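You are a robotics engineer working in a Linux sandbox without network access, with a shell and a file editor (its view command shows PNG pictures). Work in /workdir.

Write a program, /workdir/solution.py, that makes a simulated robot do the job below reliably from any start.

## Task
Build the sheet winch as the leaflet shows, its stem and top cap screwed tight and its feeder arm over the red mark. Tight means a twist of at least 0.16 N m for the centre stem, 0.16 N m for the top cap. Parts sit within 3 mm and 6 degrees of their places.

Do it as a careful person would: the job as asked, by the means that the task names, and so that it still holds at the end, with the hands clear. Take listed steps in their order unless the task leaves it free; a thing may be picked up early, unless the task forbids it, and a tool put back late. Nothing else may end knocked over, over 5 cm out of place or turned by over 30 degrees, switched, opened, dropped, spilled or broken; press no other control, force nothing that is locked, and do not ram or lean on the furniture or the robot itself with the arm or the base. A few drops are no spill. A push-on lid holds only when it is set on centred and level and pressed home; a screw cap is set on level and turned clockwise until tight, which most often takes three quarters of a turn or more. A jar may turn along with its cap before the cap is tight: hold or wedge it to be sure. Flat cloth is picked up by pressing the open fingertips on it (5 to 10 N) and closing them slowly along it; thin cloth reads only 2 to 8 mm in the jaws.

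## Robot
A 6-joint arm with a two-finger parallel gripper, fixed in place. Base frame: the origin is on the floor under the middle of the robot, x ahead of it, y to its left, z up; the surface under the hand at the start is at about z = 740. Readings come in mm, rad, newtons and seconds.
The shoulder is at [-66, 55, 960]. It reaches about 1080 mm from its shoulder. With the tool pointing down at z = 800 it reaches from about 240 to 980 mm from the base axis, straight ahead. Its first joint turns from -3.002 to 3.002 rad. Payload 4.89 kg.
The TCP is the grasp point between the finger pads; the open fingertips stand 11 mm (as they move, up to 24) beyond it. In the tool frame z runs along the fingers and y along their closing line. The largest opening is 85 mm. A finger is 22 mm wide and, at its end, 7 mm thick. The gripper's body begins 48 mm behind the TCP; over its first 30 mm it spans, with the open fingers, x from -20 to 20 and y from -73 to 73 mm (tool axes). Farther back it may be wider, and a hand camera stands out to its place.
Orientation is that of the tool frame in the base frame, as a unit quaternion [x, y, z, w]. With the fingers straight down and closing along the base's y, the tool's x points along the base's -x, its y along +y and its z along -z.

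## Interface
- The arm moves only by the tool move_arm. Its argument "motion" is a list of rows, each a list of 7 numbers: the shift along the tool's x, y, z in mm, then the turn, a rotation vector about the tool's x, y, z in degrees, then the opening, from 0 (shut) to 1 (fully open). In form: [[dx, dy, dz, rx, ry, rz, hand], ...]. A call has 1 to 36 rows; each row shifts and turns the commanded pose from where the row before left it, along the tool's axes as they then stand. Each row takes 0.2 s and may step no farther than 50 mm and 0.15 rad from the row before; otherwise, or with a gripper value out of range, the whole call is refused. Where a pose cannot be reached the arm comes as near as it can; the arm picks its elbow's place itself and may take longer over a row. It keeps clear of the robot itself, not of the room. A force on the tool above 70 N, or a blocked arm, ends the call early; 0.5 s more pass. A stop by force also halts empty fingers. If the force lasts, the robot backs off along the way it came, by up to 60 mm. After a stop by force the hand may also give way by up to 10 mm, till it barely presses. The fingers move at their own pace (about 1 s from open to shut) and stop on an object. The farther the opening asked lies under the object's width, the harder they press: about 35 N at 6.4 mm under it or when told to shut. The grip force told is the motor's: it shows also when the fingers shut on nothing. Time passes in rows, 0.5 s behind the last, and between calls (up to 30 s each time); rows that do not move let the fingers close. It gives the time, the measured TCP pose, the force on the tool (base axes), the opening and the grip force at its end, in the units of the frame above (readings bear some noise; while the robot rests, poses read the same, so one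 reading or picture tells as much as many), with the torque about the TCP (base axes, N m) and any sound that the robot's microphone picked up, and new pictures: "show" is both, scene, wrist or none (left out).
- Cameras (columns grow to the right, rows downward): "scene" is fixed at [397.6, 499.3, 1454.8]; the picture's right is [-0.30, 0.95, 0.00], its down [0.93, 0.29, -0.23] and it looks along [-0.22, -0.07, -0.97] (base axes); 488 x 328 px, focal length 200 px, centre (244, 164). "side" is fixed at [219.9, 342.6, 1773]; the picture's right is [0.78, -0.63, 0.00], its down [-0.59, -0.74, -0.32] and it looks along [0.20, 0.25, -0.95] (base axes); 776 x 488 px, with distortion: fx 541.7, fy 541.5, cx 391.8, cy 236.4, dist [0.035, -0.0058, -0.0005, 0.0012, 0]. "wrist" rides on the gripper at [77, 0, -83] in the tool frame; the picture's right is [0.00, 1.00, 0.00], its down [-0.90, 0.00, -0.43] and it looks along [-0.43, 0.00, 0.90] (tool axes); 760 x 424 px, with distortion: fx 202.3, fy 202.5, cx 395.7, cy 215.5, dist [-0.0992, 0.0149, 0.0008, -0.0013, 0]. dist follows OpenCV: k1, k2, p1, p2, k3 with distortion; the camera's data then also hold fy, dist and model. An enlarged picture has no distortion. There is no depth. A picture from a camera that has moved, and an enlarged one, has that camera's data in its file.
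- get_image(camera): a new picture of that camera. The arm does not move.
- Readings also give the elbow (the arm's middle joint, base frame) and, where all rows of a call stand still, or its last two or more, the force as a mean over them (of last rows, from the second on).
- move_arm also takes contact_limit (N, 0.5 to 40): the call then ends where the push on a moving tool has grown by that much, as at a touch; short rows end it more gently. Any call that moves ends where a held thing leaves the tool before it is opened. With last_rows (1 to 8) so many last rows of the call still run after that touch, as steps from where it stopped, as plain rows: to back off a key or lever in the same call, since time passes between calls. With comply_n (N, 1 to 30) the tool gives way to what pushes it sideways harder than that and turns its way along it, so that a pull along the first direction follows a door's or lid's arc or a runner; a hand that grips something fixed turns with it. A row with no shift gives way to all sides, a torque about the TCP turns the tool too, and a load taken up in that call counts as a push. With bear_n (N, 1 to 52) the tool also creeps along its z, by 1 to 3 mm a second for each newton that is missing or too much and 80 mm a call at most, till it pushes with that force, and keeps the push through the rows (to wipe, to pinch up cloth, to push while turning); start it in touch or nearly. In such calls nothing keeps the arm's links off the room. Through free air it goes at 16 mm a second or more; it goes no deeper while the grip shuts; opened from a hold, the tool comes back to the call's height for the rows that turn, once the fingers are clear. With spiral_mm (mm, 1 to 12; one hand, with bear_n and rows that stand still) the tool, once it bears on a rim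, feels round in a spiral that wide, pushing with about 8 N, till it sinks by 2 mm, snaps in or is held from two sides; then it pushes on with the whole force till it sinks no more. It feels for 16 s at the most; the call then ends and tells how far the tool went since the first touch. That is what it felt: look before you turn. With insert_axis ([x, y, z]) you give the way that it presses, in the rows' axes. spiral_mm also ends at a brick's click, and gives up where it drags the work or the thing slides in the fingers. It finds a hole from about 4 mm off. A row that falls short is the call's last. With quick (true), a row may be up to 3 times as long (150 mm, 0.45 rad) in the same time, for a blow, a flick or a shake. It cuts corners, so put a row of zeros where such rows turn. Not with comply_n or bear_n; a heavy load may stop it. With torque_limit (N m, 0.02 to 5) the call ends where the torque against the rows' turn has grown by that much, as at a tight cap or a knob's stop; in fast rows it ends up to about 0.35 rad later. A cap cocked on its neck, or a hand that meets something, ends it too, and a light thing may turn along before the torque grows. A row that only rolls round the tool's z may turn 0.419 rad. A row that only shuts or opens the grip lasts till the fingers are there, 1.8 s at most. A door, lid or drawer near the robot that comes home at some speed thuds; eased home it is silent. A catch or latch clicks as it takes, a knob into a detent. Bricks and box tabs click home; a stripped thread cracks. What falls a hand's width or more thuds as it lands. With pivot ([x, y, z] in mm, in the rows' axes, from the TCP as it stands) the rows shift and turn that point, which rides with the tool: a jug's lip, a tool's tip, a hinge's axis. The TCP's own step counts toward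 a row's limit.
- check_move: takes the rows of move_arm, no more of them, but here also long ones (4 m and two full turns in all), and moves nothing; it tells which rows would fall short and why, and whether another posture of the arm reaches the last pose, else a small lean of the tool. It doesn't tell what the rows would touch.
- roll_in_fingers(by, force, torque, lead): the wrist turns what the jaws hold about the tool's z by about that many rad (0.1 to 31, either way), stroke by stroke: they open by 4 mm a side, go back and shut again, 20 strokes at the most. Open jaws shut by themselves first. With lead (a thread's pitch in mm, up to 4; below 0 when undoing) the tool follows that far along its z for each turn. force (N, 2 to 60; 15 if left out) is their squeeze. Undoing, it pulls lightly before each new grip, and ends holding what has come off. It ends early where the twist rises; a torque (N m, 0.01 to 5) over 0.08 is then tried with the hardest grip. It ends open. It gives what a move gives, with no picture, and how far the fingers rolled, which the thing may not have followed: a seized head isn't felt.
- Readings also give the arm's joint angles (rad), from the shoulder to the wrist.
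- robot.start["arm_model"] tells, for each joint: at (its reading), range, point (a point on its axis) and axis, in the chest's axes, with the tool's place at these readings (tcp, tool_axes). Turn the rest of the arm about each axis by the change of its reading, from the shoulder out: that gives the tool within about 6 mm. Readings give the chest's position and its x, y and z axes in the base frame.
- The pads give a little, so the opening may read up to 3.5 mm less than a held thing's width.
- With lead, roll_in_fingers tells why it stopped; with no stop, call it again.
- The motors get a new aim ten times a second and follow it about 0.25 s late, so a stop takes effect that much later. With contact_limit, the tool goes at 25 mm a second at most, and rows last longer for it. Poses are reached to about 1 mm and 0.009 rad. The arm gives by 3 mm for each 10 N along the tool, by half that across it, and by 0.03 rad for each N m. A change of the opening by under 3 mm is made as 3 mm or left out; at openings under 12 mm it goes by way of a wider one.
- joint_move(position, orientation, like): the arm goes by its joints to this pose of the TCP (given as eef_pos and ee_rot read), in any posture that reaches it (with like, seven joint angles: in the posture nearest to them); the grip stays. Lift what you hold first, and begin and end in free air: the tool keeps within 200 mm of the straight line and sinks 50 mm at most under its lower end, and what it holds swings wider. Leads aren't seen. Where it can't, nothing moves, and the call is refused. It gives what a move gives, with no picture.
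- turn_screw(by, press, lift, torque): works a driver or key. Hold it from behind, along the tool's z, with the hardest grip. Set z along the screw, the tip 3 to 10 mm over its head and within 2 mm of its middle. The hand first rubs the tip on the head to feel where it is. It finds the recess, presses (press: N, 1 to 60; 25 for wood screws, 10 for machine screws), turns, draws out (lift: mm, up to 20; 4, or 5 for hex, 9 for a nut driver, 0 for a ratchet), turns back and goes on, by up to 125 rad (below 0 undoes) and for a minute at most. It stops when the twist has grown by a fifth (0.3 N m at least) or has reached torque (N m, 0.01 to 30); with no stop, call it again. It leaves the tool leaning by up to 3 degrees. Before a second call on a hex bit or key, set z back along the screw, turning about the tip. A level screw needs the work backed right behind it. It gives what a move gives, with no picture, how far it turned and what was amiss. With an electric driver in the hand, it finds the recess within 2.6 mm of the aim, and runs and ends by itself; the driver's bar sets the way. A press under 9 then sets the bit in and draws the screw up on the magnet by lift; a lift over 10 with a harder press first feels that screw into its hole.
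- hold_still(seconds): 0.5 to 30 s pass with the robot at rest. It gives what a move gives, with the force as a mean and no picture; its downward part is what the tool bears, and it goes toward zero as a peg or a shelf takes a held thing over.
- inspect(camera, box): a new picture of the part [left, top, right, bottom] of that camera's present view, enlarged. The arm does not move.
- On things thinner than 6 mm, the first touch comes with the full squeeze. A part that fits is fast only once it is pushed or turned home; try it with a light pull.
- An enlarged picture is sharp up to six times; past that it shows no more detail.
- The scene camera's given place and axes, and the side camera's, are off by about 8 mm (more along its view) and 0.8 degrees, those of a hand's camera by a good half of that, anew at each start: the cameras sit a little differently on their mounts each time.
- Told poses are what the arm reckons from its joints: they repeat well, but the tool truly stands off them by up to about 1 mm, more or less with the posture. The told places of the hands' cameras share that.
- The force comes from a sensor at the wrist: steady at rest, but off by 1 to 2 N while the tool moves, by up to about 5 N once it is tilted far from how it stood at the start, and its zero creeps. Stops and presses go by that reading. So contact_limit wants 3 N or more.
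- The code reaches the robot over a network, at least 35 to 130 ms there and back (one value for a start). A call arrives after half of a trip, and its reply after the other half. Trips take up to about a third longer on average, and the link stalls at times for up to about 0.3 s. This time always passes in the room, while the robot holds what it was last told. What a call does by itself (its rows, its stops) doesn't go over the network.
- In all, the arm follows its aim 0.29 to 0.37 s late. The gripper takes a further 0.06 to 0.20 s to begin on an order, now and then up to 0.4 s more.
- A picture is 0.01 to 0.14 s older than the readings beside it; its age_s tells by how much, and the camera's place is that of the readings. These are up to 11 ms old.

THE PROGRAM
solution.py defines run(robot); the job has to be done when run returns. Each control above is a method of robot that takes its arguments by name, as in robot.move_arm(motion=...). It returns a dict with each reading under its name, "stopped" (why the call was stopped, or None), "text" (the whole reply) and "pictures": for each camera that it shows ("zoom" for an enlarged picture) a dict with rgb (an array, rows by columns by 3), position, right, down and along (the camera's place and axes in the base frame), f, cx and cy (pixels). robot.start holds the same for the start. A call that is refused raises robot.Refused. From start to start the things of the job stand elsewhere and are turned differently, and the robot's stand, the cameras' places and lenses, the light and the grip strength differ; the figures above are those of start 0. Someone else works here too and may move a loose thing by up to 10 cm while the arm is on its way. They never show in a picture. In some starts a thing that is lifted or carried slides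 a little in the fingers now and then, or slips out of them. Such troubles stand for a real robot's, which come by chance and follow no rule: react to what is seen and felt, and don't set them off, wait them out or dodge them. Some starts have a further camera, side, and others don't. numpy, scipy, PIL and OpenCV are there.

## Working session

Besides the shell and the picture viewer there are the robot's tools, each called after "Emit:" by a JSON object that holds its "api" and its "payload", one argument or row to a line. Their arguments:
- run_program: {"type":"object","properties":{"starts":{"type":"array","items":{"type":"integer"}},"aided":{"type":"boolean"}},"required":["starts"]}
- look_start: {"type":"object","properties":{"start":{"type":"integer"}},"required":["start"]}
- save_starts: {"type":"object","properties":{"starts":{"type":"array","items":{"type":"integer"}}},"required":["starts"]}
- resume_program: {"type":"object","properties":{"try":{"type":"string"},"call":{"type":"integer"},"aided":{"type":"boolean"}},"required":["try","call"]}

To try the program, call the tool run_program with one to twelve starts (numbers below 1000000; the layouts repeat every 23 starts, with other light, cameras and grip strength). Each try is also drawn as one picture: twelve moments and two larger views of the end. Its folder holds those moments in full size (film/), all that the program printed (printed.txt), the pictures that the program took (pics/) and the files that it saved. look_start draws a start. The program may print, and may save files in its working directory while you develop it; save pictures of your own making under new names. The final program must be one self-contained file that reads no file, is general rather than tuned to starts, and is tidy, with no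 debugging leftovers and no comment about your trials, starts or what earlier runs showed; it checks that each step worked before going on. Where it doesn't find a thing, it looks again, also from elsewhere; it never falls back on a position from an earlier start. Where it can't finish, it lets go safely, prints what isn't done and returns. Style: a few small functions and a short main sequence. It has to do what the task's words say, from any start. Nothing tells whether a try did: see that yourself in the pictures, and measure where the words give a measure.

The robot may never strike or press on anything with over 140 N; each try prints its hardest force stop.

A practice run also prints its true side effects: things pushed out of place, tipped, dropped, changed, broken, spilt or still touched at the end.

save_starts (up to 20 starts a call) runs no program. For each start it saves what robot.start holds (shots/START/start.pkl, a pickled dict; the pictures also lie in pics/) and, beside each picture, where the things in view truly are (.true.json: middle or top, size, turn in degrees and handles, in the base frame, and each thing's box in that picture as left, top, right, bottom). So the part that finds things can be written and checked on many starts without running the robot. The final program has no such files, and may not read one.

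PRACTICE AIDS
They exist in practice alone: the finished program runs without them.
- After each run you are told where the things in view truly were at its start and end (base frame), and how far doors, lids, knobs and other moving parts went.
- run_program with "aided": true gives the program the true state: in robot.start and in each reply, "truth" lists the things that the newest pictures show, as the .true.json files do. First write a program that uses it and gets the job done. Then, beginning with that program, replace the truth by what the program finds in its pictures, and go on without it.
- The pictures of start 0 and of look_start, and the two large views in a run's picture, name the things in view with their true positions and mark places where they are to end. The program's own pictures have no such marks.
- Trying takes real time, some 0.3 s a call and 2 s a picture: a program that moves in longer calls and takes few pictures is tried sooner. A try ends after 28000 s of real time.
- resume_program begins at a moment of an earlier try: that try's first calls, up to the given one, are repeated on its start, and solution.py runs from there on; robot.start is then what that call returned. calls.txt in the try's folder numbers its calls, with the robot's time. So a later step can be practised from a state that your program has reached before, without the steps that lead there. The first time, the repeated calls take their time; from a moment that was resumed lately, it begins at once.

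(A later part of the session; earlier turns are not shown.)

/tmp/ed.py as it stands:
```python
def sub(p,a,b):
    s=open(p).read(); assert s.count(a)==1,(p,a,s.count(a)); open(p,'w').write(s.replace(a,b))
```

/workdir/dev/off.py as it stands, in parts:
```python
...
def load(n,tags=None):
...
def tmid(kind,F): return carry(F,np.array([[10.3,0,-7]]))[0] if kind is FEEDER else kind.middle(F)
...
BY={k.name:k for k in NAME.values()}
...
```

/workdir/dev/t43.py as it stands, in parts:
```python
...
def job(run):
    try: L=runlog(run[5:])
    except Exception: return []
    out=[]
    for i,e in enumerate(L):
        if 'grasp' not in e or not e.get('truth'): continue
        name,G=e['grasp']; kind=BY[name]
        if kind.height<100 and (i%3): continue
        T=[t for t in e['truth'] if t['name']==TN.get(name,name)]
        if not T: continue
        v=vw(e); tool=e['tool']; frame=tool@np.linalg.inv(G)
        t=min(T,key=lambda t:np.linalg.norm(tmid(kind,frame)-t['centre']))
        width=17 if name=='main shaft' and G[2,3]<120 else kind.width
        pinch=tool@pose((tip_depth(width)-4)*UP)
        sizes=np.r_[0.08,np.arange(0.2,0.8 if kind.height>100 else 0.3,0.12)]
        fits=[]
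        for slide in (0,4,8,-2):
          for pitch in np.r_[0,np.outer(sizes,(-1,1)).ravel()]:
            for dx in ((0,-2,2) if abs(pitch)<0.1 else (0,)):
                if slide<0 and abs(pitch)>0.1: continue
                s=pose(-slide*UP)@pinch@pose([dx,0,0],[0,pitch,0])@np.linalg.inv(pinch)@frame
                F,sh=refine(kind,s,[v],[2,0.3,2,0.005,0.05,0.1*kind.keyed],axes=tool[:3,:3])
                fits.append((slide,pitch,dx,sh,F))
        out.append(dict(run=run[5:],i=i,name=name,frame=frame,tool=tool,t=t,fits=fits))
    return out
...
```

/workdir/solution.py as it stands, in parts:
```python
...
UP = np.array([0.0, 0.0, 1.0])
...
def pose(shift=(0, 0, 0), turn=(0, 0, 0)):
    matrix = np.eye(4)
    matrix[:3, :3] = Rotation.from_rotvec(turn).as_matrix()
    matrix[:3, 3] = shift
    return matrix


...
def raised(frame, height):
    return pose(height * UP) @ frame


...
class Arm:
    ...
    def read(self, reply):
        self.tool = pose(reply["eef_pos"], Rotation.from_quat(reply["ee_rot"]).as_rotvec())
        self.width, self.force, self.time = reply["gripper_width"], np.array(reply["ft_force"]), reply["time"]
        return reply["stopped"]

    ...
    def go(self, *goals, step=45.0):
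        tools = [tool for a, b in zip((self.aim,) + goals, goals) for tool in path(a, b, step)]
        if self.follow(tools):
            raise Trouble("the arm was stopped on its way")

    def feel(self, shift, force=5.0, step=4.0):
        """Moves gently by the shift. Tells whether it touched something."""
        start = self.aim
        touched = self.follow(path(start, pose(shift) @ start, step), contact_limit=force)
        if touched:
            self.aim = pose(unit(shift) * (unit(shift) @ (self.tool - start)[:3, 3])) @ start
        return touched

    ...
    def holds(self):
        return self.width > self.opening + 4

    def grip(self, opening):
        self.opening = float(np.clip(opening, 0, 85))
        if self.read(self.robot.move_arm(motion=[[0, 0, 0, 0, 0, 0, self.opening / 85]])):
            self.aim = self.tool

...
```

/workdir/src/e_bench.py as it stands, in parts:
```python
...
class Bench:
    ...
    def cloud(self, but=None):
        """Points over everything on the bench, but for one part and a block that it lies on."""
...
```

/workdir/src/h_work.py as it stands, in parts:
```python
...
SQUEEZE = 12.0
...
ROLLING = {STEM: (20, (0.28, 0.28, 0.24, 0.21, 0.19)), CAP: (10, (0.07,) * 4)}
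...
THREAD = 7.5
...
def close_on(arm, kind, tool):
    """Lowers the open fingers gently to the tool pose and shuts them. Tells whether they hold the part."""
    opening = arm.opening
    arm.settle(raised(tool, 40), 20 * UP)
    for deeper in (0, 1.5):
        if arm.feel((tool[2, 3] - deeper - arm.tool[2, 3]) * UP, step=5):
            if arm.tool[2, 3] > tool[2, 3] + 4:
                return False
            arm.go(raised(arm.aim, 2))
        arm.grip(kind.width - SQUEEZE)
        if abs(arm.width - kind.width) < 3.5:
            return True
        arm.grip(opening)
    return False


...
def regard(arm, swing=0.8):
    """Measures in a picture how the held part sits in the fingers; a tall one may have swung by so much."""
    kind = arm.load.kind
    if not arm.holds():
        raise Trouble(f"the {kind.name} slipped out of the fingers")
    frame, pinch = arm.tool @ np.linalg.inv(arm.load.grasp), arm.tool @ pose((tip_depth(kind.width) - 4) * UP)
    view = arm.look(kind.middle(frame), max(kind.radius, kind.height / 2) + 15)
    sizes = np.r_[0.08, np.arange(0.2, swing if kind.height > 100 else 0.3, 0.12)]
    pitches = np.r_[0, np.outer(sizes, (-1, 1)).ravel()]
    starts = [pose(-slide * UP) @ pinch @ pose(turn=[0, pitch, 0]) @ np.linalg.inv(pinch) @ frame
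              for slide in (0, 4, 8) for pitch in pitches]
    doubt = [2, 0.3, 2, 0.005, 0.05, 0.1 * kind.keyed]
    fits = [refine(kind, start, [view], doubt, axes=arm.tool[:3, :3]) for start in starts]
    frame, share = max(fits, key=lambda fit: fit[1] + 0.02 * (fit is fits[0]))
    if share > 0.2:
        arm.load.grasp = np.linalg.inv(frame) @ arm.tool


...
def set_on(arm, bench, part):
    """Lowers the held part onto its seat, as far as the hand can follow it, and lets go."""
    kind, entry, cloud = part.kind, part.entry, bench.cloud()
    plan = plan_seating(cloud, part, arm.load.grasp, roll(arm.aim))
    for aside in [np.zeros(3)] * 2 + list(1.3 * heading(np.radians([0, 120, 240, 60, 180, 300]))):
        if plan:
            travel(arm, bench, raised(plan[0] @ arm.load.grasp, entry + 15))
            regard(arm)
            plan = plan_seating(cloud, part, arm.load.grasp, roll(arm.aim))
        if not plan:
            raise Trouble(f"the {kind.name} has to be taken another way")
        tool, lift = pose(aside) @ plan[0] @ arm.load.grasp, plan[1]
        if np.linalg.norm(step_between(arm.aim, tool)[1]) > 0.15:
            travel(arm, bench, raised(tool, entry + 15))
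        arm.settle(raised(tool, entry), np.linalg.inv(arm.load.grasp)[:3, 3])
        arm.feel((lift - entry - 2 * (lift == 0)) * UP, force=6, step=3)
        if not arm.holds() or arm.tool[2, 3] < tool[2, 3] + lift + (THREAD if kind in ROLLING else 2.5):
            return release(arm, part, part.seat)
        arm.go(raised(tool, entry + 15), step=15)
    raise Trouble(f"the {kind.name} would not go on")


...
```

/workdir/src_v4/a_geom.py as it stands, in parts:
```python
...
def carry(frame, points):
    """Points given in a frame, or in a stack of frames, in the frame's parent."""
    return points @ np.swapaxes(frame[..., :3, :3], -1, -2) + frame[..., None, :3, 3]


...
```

```bash
cd /workdir && cp -r src src_v5 && python3 - <<'EOF'
exec(open('/tmp/ed.py').read())
p='src/h_work.py'
sub(p,'''    for deeper in (0, 1.5):
        if arm.feel((tool[2, 3] - deeper - arm.tool[2, 3]) * UP, step=5):
            if arm.tool[2, 3] > tool[2, 3] + 4:
                return False
            arm.go(raised(arm.aim, 2))
        arm.grip(kind.width - SQUEEZE)
        if abs(arm.width - kind.width) < 3.5:
            return True
        arm.grip(opening)
    return False
''','''    rise = tool[2, 3] - arm.tool[2, 3]
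    for _ in range(2):
        if arm.feel(rise * UP, step=5):
            if arm.tool[2, 3] > tool[2, 3] + 4:
                return False
            arm.go(raised(arm.aim, 2))
        arm.grip(kind.width - SQUEEZE)
        excess = arm.width - kind.width
        if -3.5 < excess < 2:
            return True
        arm.grip(opening)
        rise = np.copysign(1.5, excess)
    return False
''')
sub(p,'''    pitches = np.r_[0, np.outer(sizes, (-1, 1)).ravel()]
    starts = [pose(-slide * UP) @ pinch @ pose(turn=[0, pitch, 0]) @ np.linalg.inv(pinch) @ frame
              for slide in (0, 4, 8) for pitch in pitches]
''','''    slips = [(aside, slide, 0) for slide in (0, -2, 4, 8) for aside in (0, -2, 2)]
    slips += [(0, slide, sign * size) for slide in (0, 4, 8) for size in sizes for sign in (-1, 1)]
    starts = [pose(-slide * UP) @ pinch @ pose([aside, 0, 0], [0, pitch, 0]) @ np.linalg.inv(pinch) @ frame
              for aside, slide, pitch in slips]
''')
sub(p,'''        if not arm.holds() or arm.tool[2, 3] < tool[2, 3] + lift + (THREAD if kind in ROLLING else 2.5):
''','''        slack = THREAD if kind in ROLLING else np.clip(entry - 9 - lift, 2.5, 8) if lift else 2.5
        if not arm.holds() or arm.tool[2, 3] < tool[2, 3] + lift + slack:
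''')
EOF
cat dev/mk.sh; sh dev/mk.sh; python3 -c "import ast;ast.parse(open('solution.py').read())"; grep -n "washer" -A14 runs/033_start21/log.txt | sed -n 1,40p | cut -c1-200
```

```text
cd /workdir; cat src/[a-y]_*.py dev/dbg.py $@ > solution.py; python -m py_compile solution.py && wc -l solution.py
1604 solution.py
57:[  500   860] == 6 drum washer
58:[  507   870]   ident drum washer exp [165. 449. 754.] 1.18 tilt 0 true-est [ 0.3  0.8 -0.2] tilt 0 yaw -21.0 z [754.0, 758.0] (0s)
59-[  525   893]   picked slant 0.0 tool 0.4 open 61 w 50.4 roll -0.01 grasp [ 0.7 -0.7 16.8] score 0.85 true-est [-0.2  0.3 -0.1] tilt 0 yaw -21.0 z [754.0, 758.0]
60-[  528   902]     stop:  F [ 0.2 -0.8  0.4] z 938.3 w 46.8 ['heard: thud']
61-[  528   904]   in hand: moved [ 0.  -1.1  0.7] slant -1.0 share 0.42/0.47 true-est [ 1.2  0.9 -1.8] tilt 1 yaw -41.0 z [919.0, 924.0]
62-[  536   917]   released z 860.2 tilt 0 F [-0.9 -1.3  0.9]
63:[  543   926]   ident drum washer exp [374. 459. 788.] 1.09 tilt 0 true-est [ 0.1  0.9 -0.8] tilt 0 yaw -40.0 z [788.0, 792.0] (0s)
64-[  543   926] == 7 bearing
65-[  551   937]   ident bearing exp [302. 570. 740.] 1.16 tilt 2 true-est [ 0.2  1.7 -0.7] tilt 0 yaw -136.0 z [740.0, 760.0] (0s)
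66-[  570   965]   picked slant -0.1 tool 1.8 open 51.7 w 37.6 roll -0.07 grasp [ 0.5  0.2 27.9] score 0.80 true-est [ 0.5  1.  -0.2] tilt 0 yaw -136.0 z [740.0, 760.0]
67-[  574   973]   in hand: moved [-0.9 -0.8 -0.2] slant 1.1 share 0.44/0.44 true-est [ 0.5  0.4 -1.1] tilt 2 yaw -150.0 z [919.0, 941.0]
68-[  587   997]   released z 857.8 tilt 0 F [-0.1 -0.4  0.7]
69-[  594  1020]   ident bearing exp [374. 459. 792.] 0.55 tilt 0 true-est [-0.5  0.7  0.3] tilt 0 yaw -150.0 z [792.0, 812.0] (9s)
70-[  594  1020] == 8 red spacer
71-[  611  1043]   ident red spacer exp [259. 899. 740.] 1.11 tilt 1 true-est [ 0.5  0.8 -0.2] tilt 0 yaw -124.0 z [740.0, 752.0] (0s)
72-[  626  1062]   picked slant -9.9 tool -10.4 open 50.4 w 36.4 roll -0.03 grasp [-0.  -0.1 26.8] score 0.91 true-est [-0.   0.2 -0.1] tilt 0 yaw -124.0 z [740.0, 752.0]
73-[  630  1070]   in hand: moved [-0.9 -0.8  0.6] slant -10.2 share 0.73/0.75 true-est [-1.1  0.4  0.3] tilt 0 yaw -154.0 z [921.0, 933.0]
74-[  638  1088]   released z 859.5 tilt 0 F [-0.4 -0.8  0.8]
75-[  646  1110]   ident red spacer exp [374. 459. 812.] 0.69 tilt 1 true-est [-0.4  1.1 -0.4] tilt 0 yaw -149.0 z [812.0, 824.0] (10s)
76-[  646  1110] == 9 bearing
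77-[  664  1131]   ident bearing exp [ 13. 562. 740.] 1.19 tilt 2 true-est [-0.2  1.5 -0.6] tilt 0 yaw 105.0 z [740.0, 760.0] (0s)
```

Emit:
{"api": "run_program", "payload": {
  "starts": [21,32],
  "aided": true
}}

```text
start 21: the program ran to its end; ended at 1172 s after 584 calls; force stops 0; side effects: none; picture: runs/037_start21/film.png
truly, at the start (base frame, mm): gear pin middle [218.0, 618.0, 754.0], turned 104.0 degrees; winch gear middle [488.0, 569.0, 747.0], turned -115.0 degrees; gear pin middle [292.0, 764.0, 754.0], turned 83.0 degrees; winch gear middle [116.0, 581.0, 747.0], turned -69.0 degrees; main shaft middle [251.0, 725.0, 807.0], turned -46.0 degrees; drum washer middle [166.0, 450.0, 756.0], turned -21.0 degrees; roller bearing middle [302.0, 572.0, 750.0], turned -136.0 degrees; roller bearing middle [13.0, 563.0, 750.0], turned 105.0 degrees; bearing spacer middle [259.0, 899.0, 746.0], turned -124.0 degrees; ribbed drum middle [798.0, 396.0, 795.0], turned 44.0 degrees; lower jaw middle [326.0, 186.0, 744.0], turned 16.0 degrees; stripper ring middle [656.0, 159.0, 743.0], turned -78.0 degrees; upper jaw middle [262.0, 300.0, 745.0], turned -102.0 degrees; feeder arm middle [561.0, 524.0, 744.0], turned -101.0 degrees; centre stem middle [70.0, 785.0, 760.0], turned -174.0 degrees; top cap middle [567.0, 192.0, 749.0], turned -70.0 degrees
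truly, at the end (base frame, mm): gear pin middle [395.0, 438.0, 766.0], turned 0.0 degrees; winch gear middle [354.0, 481.0, 769.0], turned -174.0 degrees; gear pin middle [354.0, 480.0, 766.0], turned 38.0 degrees; winch gear middle [395.0, 439.0, 769.0], turned -160.0 degrees; main shaft middle [375.0, 459.0, 837.0], turned -74.0 degrees; drum washer middle [375.0, 460.0, 790.0], turned -38.0 degrees; roller bearing middle [375.0, 460.0, 834.0], turned -149.0 degrees; roller bearing middle [375.0, 459.0, 802.0], turned 62.0 degrees; bearing spacer middle [375.0, 460.0, 818.0], turned -154.0 degrees; ribbed drum middle [375.0, 460.0, 818.0], turned 73.0 degrees; lower jaw middle [375.0, 460.0, 854.0], turned 44.0 degrees; stripper ring middle [375.0, 459.0, 861.0], turned -34.0 degrees; upper jaw middle [375.0, 460.0, 869.0], turned -89.0 degrees; feeder arm middle [368.0, 452.0, 867.0], turned -45.0 degrees; centre stem middle [375.0, 460.0, 825.0], turned 157.0 degrees; top cap middle [375.0, 460.0, 892.0], turned -28.0 degrees
The winch is built.
end 16

start 32: the program ran to its end; ended at 1210 s after 571 calls; force stops 0; side effects: none; picture: runs/037_start32/film.png
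truly, at the start (base frame, mm): gear pin middle [672.0, 548.0, 754.0], turned 113.0 degrees; winch gear middle [634.0, 401.0, 747.0], turned -109.0 degrees; gear pin middle [741.0, 206.0, 754.0], turned 7.0 degrees; winch gear middle [582.0, 496.0, 747.0], turned -170.0 degrees; main shaft middle [715.0, 367.0, 807.0], turned -82.0 degrees; drum washer middle [535.0, 262.0, 756.0], turned -71.0 degrees; roller bearing middle [750.0, 574.0, 750.0], turned 54.0 degrees; roller bearing middle [616.0, 330.0, 750.0], turned -165.0 degrees; bearing spacer middle [433.0, 59.0, 746.0], turned 118.0 degrees; ribbed drum middle [818.0, -253.0, 795.0], turned 115.0 degrees; lower jaw middle [556.0, -87.0, 744.0], turned 50.0 degrees; stripper ring middle [574.0, -233.0, 743.0], turned -99.0 degrees; upper jaw middle [399.0, -283.0, 745.0], turned -17.0 degrees; feeder arm middle [649.0, 47.0, 748.0], turned 97.0 degrees; centre stem middle [580.0, 421.0, 760.0], turned -69.0 degrees; top cap middle [459.0, -20.0, 749.0], turned 52.0 degrees
truly, at the end (base frame, mm): gear pin middle [590.0, 80.0, 766.0], turned -8.0 degrees; winch gear middle [589.0, 80.0, 769.0], turned -138.0 degrees; gear pin middle [590.0, 139.0, 766.0], turned 82.0 degrees; winch gear middle [589.0, 139.0, 769.0], turned -139.0 degrees; main shaft middle [590.0, 110.0, 837.0], turned -96.0 degrees; drum washer middle [590.0, 110.0, 790.0], turned -88.0 degrees; roller bearing middle [590.0, 110.0, 802.0], turned 24.0 degrees; roller bearing middle [589.0, 110.0, 834.0], turned 177.0 degrees; bearing spacer middle [590.0, 110.0, 818.0], turned 132.0 degrees; ribbed drum middle [589.0, 110.0, 818.0], turned 145.0 degrees; lower jaw middle [589.0, 110.0, 854.0], turned 79.0 degrees; stripper ring middle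 [589.0, 110.0, 861.0], turned -71.0 degrees; upper jaw middle [589.0, 110.0, 869.0], turned 42.0 degrees; feeder arm middle [580.0, 110.0, 867.0], turned -93.0 degrees; centre stem middle [590.0, 110.0, 825.0], turned -145.0 degrees; top cap middle [590.0, 110.0, 892.0], turned 77.0 degrees
The winch is built.
end 16
```

```bash
cd /workdir && for s in 21 32; do echo "--- $s"; grep -E "TROUBLE|thud|stop: [a-z]|eased|swing|laid|dragged" runs/037_start$s/log.txt | cut -c1-170; grep -A7 -E "== (5|6) " runs/037_start$s/log.txt | grep -E "picked|in hand" | cut -c1-170; done
```

```text
--- 21
[  113   185]     stop: stopped in row 6: touch F [-0.2  0.   0.9] z 790.3 w 12.0 
[  114   186]   released z 790.3 tilt 0 F [-0.2 -0.3  0.2]
[  161   251]     stop: stopped in row 6: touch F [0.2 0.1 0.8] z 791.7 w 12.0 
[  162   252]   released z 791.6 tilt 0 F [ 0.3 -0.3  0.1]
[  207   312]     stop: stopped in row 9: touch F [-0.2 -0.6  0.8] z 788.0 w 28.4 
[  209   313]   released z 788.0 tilt 0 F [-0.2 -0.7  0.6]
[  249   367]     stop: stopped in row 9: touch F [-0.3  0.  -0.1] z 788.2 w 28.4 
[  250   369]   released z 788.2 tilt 0 F [ 0.2 -0.4  0.2]
[  280   409] !! TROUBLE the centre stem has to be taken another way
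[  289   426]     stop: stopped in row 9: touch F [ 0.  -0.9 -1.8] z 774.5 w 26.8 
[  290   427]   released z 774.6 tilt 96 F [-0.3 -0.7  0.7]
[  290   427]   laid down
[  327   484]     stop: stopped in row 8: touch F [-2.   0.  -3.6] z 842.3 w 26.8 
[  328   486]   released z 842.3 tilt 0 F [-1.3  0.1  0.1]
[  433   604]     stop: the twist at the wrist rose to the torque asked for F [-0.3 -0.1  0.6] z 882.6 w 41.6 
[  484   672]     stop: stopped in row 4: touch F [-0.2  0.3 -1.7] z 916.9 w 22.0 
[  486   673]   released z 917.1 tilt 0 F [ 0.2 -0.2  0.5]
[  520   717]     stop: stopped in row 15: touch F [ 0.4 -0.1  0.4] z 891.3 w 46.8 
[  529   732]     stop: stopped in row 12: touch F [ 0.6  0.1 -0.1] z 899.1 w 46.8 
[  541   751]   released z 861.5 tilt 0 F [-0.4 -0.8  0.6]
[  589   817]   released z 859.3 tilt 0 F [-0.5 -0.7  0.8]
[  642   893]     stop: stopped in row 17: touch F [ 0.2 -0.1 -0.2] z 891.0 w 36.4 
[  658   918]   released z 858.9 tilt 0 F [-0.5 -1.1  0.8]
[  720  1014]   released z 858.9 tilt 0 F [-0.4 -0.8  1.1]
[  771  1087]     stop: stopped in row 31: touch F [-0.9 -0.4 -1.6] z 938.6 w 39.6 
[  794  1129]     stop: stopped in row 13: touch F [-1.4 -1.7 -4.4] z 887.5 w 39.6 
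[  795  1131]   released z 888.0 tilt 0 F [-0.4 -0.9  0.8]
[  842  1182]   released z 866.3 tilt 0 F [-0.3 -0.9  1.1]
[  888  1233]   released z 879.1 tilt 0 F [-0.4 -1.2  0.7]
[  932  1301]   released z 884.0 tilt 0 F [-0.6 -1.2  1. ]
[  971  1365]   released z 898.5 tilt 0 F [-0.1 -1.   0.8]
[ 1014  1418]     stop: stopped in row 9: touch F [-0.4 -1.   1. ] z 913.3 w 43.6 
[ 1015  1422]   released z 913.5 tilt 0 F [ 0.  -0.9  0.9]
[ 1122  1666]     stop: the twist at the wrist rose to the torque asked for F [-0.5 -0.9  1.1] z 912.0 w 64.8 
[ 1157  1787]   eased True [0.015, 0.135, 0.147, 0.175, 0.198, 0.225]
[ 1169  1803]   feeder swing 1.1 {'feeder': -45.0, 'centre': 157.0, 'top ca': -28.0}
[  469   649]   picked slant -0.0 tool 0.2 open 36.8 w 22.0 roll 0.09 grasp [ -0.4   0.4 140.3] score 0.78 true-est [ 0.3  1.1 -0.5] tilt 0 yaw -46.0 z [744.0, 871.0]
[  472   656]   in hand: moved [-0.5 -0.4 -0.3] slant -0.0 share 0.86/0.88 true-est [ 0.2  0.3 -0.4] tilt 0 yaw -75.0 z [907.0, 1034.0]
[  512   704]   picked slant -0.3 tool 0.6 open 61 w 46.8 roll -0.01 grasp [ 0.2  0.1 21.1] score 0.86 true-est [ 0.   0.6 -0.1] tilt 0 yaw -21.0 z [754.0, 758.0]
[  515   709]   in hand: moved [-1.2 -0.7  0.8] slant 0.8 share 0.73/0.73 true-est [-0.8 -0.1  0.9] tilt 0 yaw -37.0 z [920.0, 925.0]
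[  524   725]   in hand: moved [-0.2 -0.2 -0.1] slant 0.3 share 0.77/0.77 true-est [-0.9 -0.5  0.9] tilt 1 yaw -37.0 z [921.0, 926.0]
[  533   737]   in hand: moved [ 0.5 -0.1  0.1] slant 0.3 share 0.77/0.80 true-est [-0.6  0.8  0.6] tilt 1 yaw -37.0 z [922.0, 926.0]
--- 32
[  118   181]     stop: stopped in row 6: touch F [ 0.3 -0.6  0.8] z 790.6 w 12.0 
[  119   182]   released z 790.6 tilt 0 F [ 0.3 -0.3  0.4]
[  162   241]     stop: stopped in row 6: touch F [0.6 0.4 0.5] z 790.2 w 11.5 
[  163   243]   released z 790.2 tilt 0 F [-0.1 -0.2  0.2]
[  221   322]     stop: stopped in row 9: touch F [0.7 0.5 0.4] z 788.4 w 28.3 
[  222   324]   released z 788.4 tilt 0 F [ 0.4  0.3 -0.1]
[  270   392]     stop: stopped in row 9: touch F [-0.1 -0.1  0.1] z 788.6 w 28.3 
[  272   393]   released z 788.6 tilt 0 F [-0.1 -0.1 -0.2]
[  321   467]     stop: stopped in row 8: touch F [ 1.3 -1.  -3. ] z 842.7 w 26.9 
[  322   469]   released z 842.8 tilt 0 F [ 1.3 -1.7  0.2]
[  431   596]     stop: the twist at the wrist rose to the torque asked for F [ 0.8  0.1 -0.6] z 882.5 w 41.6 
[  488   675]   released z 915.0 tilt 0 F [ 0.1 -0.4 -0.2]
[  531   728]     stop: stopped in row 14: touch F [ 2.7  1.  -1.3] z 899.9 w 46.8 
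[  544   753]     stop: stopped in row 22: touch F [ 3.8  0.4 -2.5] z 872.1 w 46.8 
[  559   774]   released z 861.1 tilt 0 F [-0.2  1.  -0.2]
[  608   844]   released z 859.0 tilt 0 F [ 0.  -0.2 -0.1]
[  664   918]     stop: stopped in row 12: touch F [ 0.2 -0.1 -1.7] z 904.2 w 35.9 
[  677   937]   released z 859.1 tilt 0 F [ 0.   0.5 -0.4]
[  737  1031]   released z 859.6 tilt 0 F [-0.1  0.5 -0.4]
[  794  1114]     stop: stopped in row 13: touch F [ 0.3  0.2 -3.6] z 876.1 w 39.7 
[  796  1116]   released z 876.1 tilt 0 F [ 0.   0.  -0.5]
[  818  1147] !! TROUBLE the lower jaw is not where it was
[  855  1188]   released z 866.5 tilt 0 F [ 0.1  0.4 -1. ]
[  898  1238]   released z 878.8 tilt 0 F [-0.3  0.2 -0.8]
[  942  1304]   released z 883.8 tilt 0 F [ 0.1  0.5 -0.6]
[  999  1387]   released z 899.5 tilt 0 F [ 0.8  0.3 -0.8]
[ 1042  1456]     stop: stopped in row 9: touch F [ 0.3  0.3 -0.2] z 913.5 w 44.1 
[ 1043  1460]   released z 913.5 tilt 0 F [-0.1  0.1 -0.9]
[ 1157  1717]     stop: the twist at the wrist rose to the torque asked for F [-0.1  0.2 -1.2] z 910.6 w 64.9 
[ 1193  1838]   eased True [-0.003, 0.128, 0.12, 0.135, 0.178, 0.218]
[ 1206  1855]   feeder swing -2.0 {'feeder': -93.0, 'centre': -145.0, 'top ca': 77.0}
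[  467   641]   picked slant -0.1 tool -1.4 open 36.8 w 22.1 roll -0.01 grasp [ -0.   -0.4 140.3] score 0.41 true-est [-0.  -0.2 -0.7] tilt 0 yaw -82.0 z [744.0, 871.0]
[  470   649]   in hand: moved [ 2.1 -0.6  2.3] slant -2.5 share 0.43/0.50 true-est [-1.1 -0.2  2.1] tilt 2 yaw -96.0 z [906.0, 1034.0]
[  519   711]   picked slant 0.0 tool 0.7 open 61 w 46.8 roll 0.07 grasp [ 0.7 -0.8 21.5] score 0.87 true-est [ 0.8  1.  -0.2] tilt 0 yaw -71.0 z [754.0, 758.0]
[  522   717]   in hand: moved [-3.2 -1.1  4.5] slant 3.5 share 0.37/0.43 true-est [-2.8 -0.2  4.1] tilt 1 yaw -87.0 z [921.0, 926.0]
[  534   734]   in hand: moved [ 0.5 -0.7 -3.3] slant 18.9 share 0.42/0.56 true-est [-1.1  0.6  1.6] tilt 15 yaw -87.0 z [920.0, 938.0]
[  548   761]   in hand: moved [ 0.6  0.  -1.1] slant 15.3 share 0.68/0.81 true-est [-0.2  0.4  1.1] tilt 5 yaw -86.0 z [921.0, 930.0]
```

View /workdir/runs/037_start32/film.png

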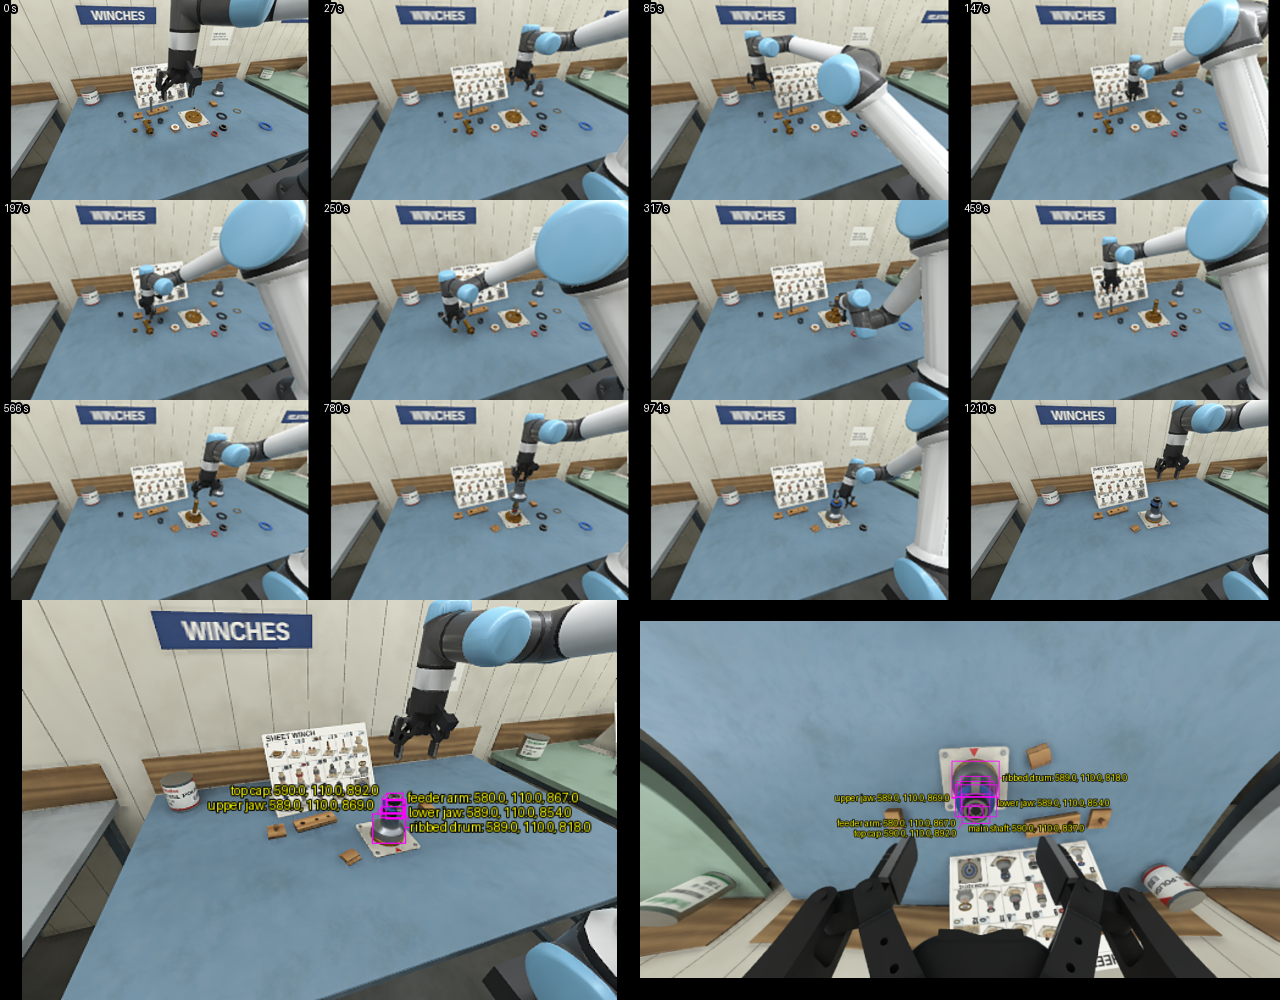

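```bash
cd /workdir && sed -e "s/        if kind.height<100 and (i%3): continue//" -e "s#runs=sorted.*#runs=sorted(glob.glob('runs/0[23]3_start*')+glob.glob('runs/037_start*')+glob.glob('runs/019_start*'))#" -e "s/Pool(4)/Pool(2)/" dev/t43.py > dev/t46.py && time OMP_NUM_THREADS=1 timeout 570 python3 dev/t46.py
```

```text
566
real	5m38.253s
user	10m5.826s
sys	0m1.227s
```

```bash
cd /workdir && cat > dev/t47.py <<'EOF'
exec(open('dev/off.py').read())
R=pickle.load(open('/tmp/inhand.pkl','rb'))
last={}
for r in R:
    r['first']=r['i']-last.get(r['run'],-9)>1; last[r['run']]=r['i']
def err(r,F):
    k=BY[r['name']]; t=r['t']; d=tmid(k,F)-t['centre']
    tl=np.degrees(np.arccos(min(abs(F[2,2]),1))); tt=min(t['tilt'],180-t['tilt'])
    return np.linalg.norm(d[:2]), abs(tl-tt), abs(d[2])
def dev(r,F):
    k=BY[r['name']]; P=k.cloud[::7]
    return np.linalg.norm(carry(F,P)-carry(r['frame'],P),axis=1).mean()
for r in R: r['dev']=[dev(r,x[4]) for x in r['fits']]
def rule(sel,pen,cap=5,bonus=0.02,floor=0.2,free=0):
    def f(r):
        c=[(x,d) for x,d in zip(r['fits'],r['dev']) if sel(x)]
        b=max(c,key=lambda y:y[0][3]+bonus*(y is c[0])-pen*np.clip(y[1]-free,0,cap)/cap)[0]
        return b[4] if b[3]>floor else r['frame'],b[3]
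    return f
old=lambda x:x[0]>=0 and x[2]==0
now=lambda x:(x[1]==0) or (x[0]>=0 and x[2]==0)
near=lambda x:(x[1]==0 and x[0]<=0) or (x[0]>=0 and x[2]==0)
rules={'nominal':lambda r:(r['frame'],0),'old':rule(old,0),'now':rule(now,0),'near':rule(near,0)}
for pen in (0.05,0.1,0.15,0.2):
    rules[f'near{pen}']=rule(near,pen,bonus=0); rules[f'now{pen}']=rule(now,pen,bonus=0)
for fl in (0.35,0.45,0.5): rules[f'now.1 fl{fl}']=rule(now,0.1,bonus=0,floor=fl)
if __name__=='__main__':
  for n,f in rules.items():
    s=''
    for grp in ('main shaft','centre stem','drum','small'):
        Q=[r for r in R if r['name']==grp or (grp=='small' and BY[r['name']].height<100)]
        E=np.array([err(r,f(r)[0]) for r in Q]); s+=f' | {grp[:5]} n{len(Q)} {np.median(E[:,0]):.2f} xy>2:{(E[:,0]>2).sum():2} >4:{(E[:,0]>4).sum():2} z>3:{(E[:,2]>3).sum():2} t>4:{(E[:,1]>4).sum():2}'
    print(f'{n:12}',s)
EOF
OMP_NUM_THREADS=1 python3 dev/t47.py
```

```text
nominal       | main  n132 1.05 xy>2:19 >4:12 z>3: 7 t>4:11 | centr n28 0.90 xy>2: 0 >4: 0 z>3: 0 t>4: 0 | drum n30 0.75 xy>2: 3 >4: 3 z>3: 4 t>4: 3 | small n376 0.93 xy>2:10 >4: 0 z>3: 8 t>4:10
old           | main  n132 1.21 xy>2:17 >4:12 z>3: 6 t>4:11 | centr n28 0.84 xy>2: 1 >4: 0 z>3: 0 t>4: 0 | drum n30 0.82 xy>2: 2 >4: 1 z>3: 1 t>4: 1 | small n376 0.89 xy>2:16 >4: 0 z>3: 0 t>4: 1
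now           | main  n132 1.18 xy>2:14 >4:10 z>3: 6 t>4: 8 | centr n28 0.77 xy>2: 1 >4: 0 z>3: 0 t>4: 0 | drum n30 0.82 xy>2: 2 >4: 1 z>3: 1 t>4: 1 | small n376 0.90 xy>2:19 >4: 0 z>3: 1 t>4: 1
near          | main  n132 1.18 xy>2:14 >4:10 z>3: 6 t>4: 8 | centr n28 0.77 xy>2: 1 >4: 0 z>3: 0 t>4: 0 | drum n30 0.82 xy>2: 2 >4: 1 z>3: 1 t>4: 1 | small n376 0.89 xy>2:17 >4: 0 z>3: 0 t>4: 1
near0.05      | main  n132 1.16 xy>2:17 >4:10 z>3: 7 t>4: 8 | centr n28 0.81 xy>2: 1 >4: 0 z>3: 0 t>4: 0 | drum n30 0.79 xy>2: 1 >4: 1 z>3: 1 t>4: 1 | small n376 0.88 xy>2:14 >4: 0 z>3: 0 t>4: 1
now0.05       | main  n132 1.16 xy>2:17 >4:10 z>3: 7 t>4: 8 | centr n28 0.81 xy>2: 1 >4: 0 z>3: 0 t>4: 0 | drum n30 0.80 xy>2: 1 >4: 1 z>3: 1 t>4: 1 | small n376 0.90 xy>2:16 >4: 0 z>3: 1 t>4: 1
near0.1       | main  n132 1.23 xy>2:17 >4:10 z>3: 7 t>4: 9 | centr n28 0.81 xy>2: 1 >4: 0 z>3: 0 t>4: 0 | drum n30 0.79 xy>2: 1 >4: 1 z>3: 1 t>4: 1 | small n376 0.88 xy>2:14 >4: 0 z>3: 0 t>4: 0
now0.1        | main  n132 1.23 xy>2:17 >4:10 z>3: 7 t>4: 9 | centr n28 0.81 xy>2: 1 >4: 0 z>3: 0 t>4: 0 | drum n30 0.80 xy>2: 1 >4: 1 z>3: 1 t>4: 1 | small n376 0.88 xy>2:14 >4: 0 z>3: 0 t>4: 0
near0.15      | main  n132 1.23 xy>2:18 >4:10 z>3: 7 t>4: 9 | centr n28 0.81 xy>2: 1 >4: 0 z>3: 0 t>4: 0 | drum n30 0.82 xy>2: 2 >4: 1 z>3: 2 t>4: 1 | small n376 0.88 xy>2:13 >4: 0 z>3: 0 t>4: 0
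now0.15       | main  n132 1.23 xy>2:18 >4:10 z>3: 7 t>4: 9 | centr n28 0.81 xy>2: 1 >4: 0 z>3: 0 t>4: 0 | drum n30 0.82 xy>2: 2 >4: 1 z>3: 2 t>4: 1 | small n376 0.87 xy>2:13 >4: 0 z>3: 0 t>4: 0
near0.2       | main  n132 1.23 xy>2:18 >4:11 z>3: 7 t>4: 9 | centr n28 0.81 xy>2: 1 >4: 0 z>3: 0 t>4: 0 | drum n30 0.82 xy>2: 2 >4: 1 z>3: 2 t>4: 1 | small n376 0.88 xy>2:12 >4: 0 z>3: 0 t>4: 0
now0.2        | main  n132 1.23 xy>2:18 >4:11 z>3: 7 t>4: 9 | centr n28 0.81 xy>2: 1 >4: 0 z>3: 0 t>4: 0 | drum n30 0.82 xy>2: 2 >4: 1 z>3: 2 t>4: 1 | small n376 0.87 xy>2:12 >4: 0 z>3: 0 t>4: 0
now.1 fl0.35  | main  n132 1.23 xy>2:17 >4:10 z>3: 7 t>4: 9 | centr n28 0.81 xy>2: 1 >4: 0 z>3: 0 t>4: 0 | drum n30 0.82 xy>2: 2 >4: 2 z>3: 3 t>4: 2 | small n376 0.88 xy>2:15 >4: 0 z>3: 0 t>4: 0
now.1 fl0.45  | main  n132 1.23 xy>2:17 >4:10 z>3: 7 t>4: 9 | centr n28 0.81 xy>2: 1 >4: 0 z>3: 0 t>4: 0 | drum n30 0.82 xy>2: 2 >4: 2 z>3: 3 t>4: 2 | small n376 0.89 xy>2:14 >4: 0 z>3: 0 t>4: 1
now.1 fl0.5   | main  n132 1.23 xy>2:17 >4:10 z>3: 7 t>4: 9 | centr n28 0.81 xy>2: 1 >4: 0 z>3: 0 t>4: 0 | drum n30 0.82 xy>2: 2 >4: 2 z>3: 3 t>4: 2 | small n376 0.90 xy>2:15 >4: 0 z>3: 0 t>4: 3
```

```bash
cd /workdir && python3 - <<'EOF'
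exec(open('/tmp/ed.py').read())
p='src/h_work.py'
sub(p,'''    slips = [(aside, slide, 0) for slide in (0, -2, 4, 8) for aside in (0, -2, 2)]
    slips += [(0, slide, sign * size) for slide in (0, 4, 8) for size in sizes for sign in (-1, 1)]
''','''    slips = [(0, slide, pitch) for slide in (0, 4, 8) for pitch in (0, *sizes, *-sizes)]
    slips += [(aside, slide, 0) for slide in (0, -2) for aside in (0, -2, 2) if aside or slide]
''')
EOF
cat src/[a-y]_*.py > solution.py && python3 -m py_compile solution.py && wc -l solution.py && awk 'length>120' solution.py | wc -l && cp solution.py final_a.py
```

```text
1499 solution.py
0
```

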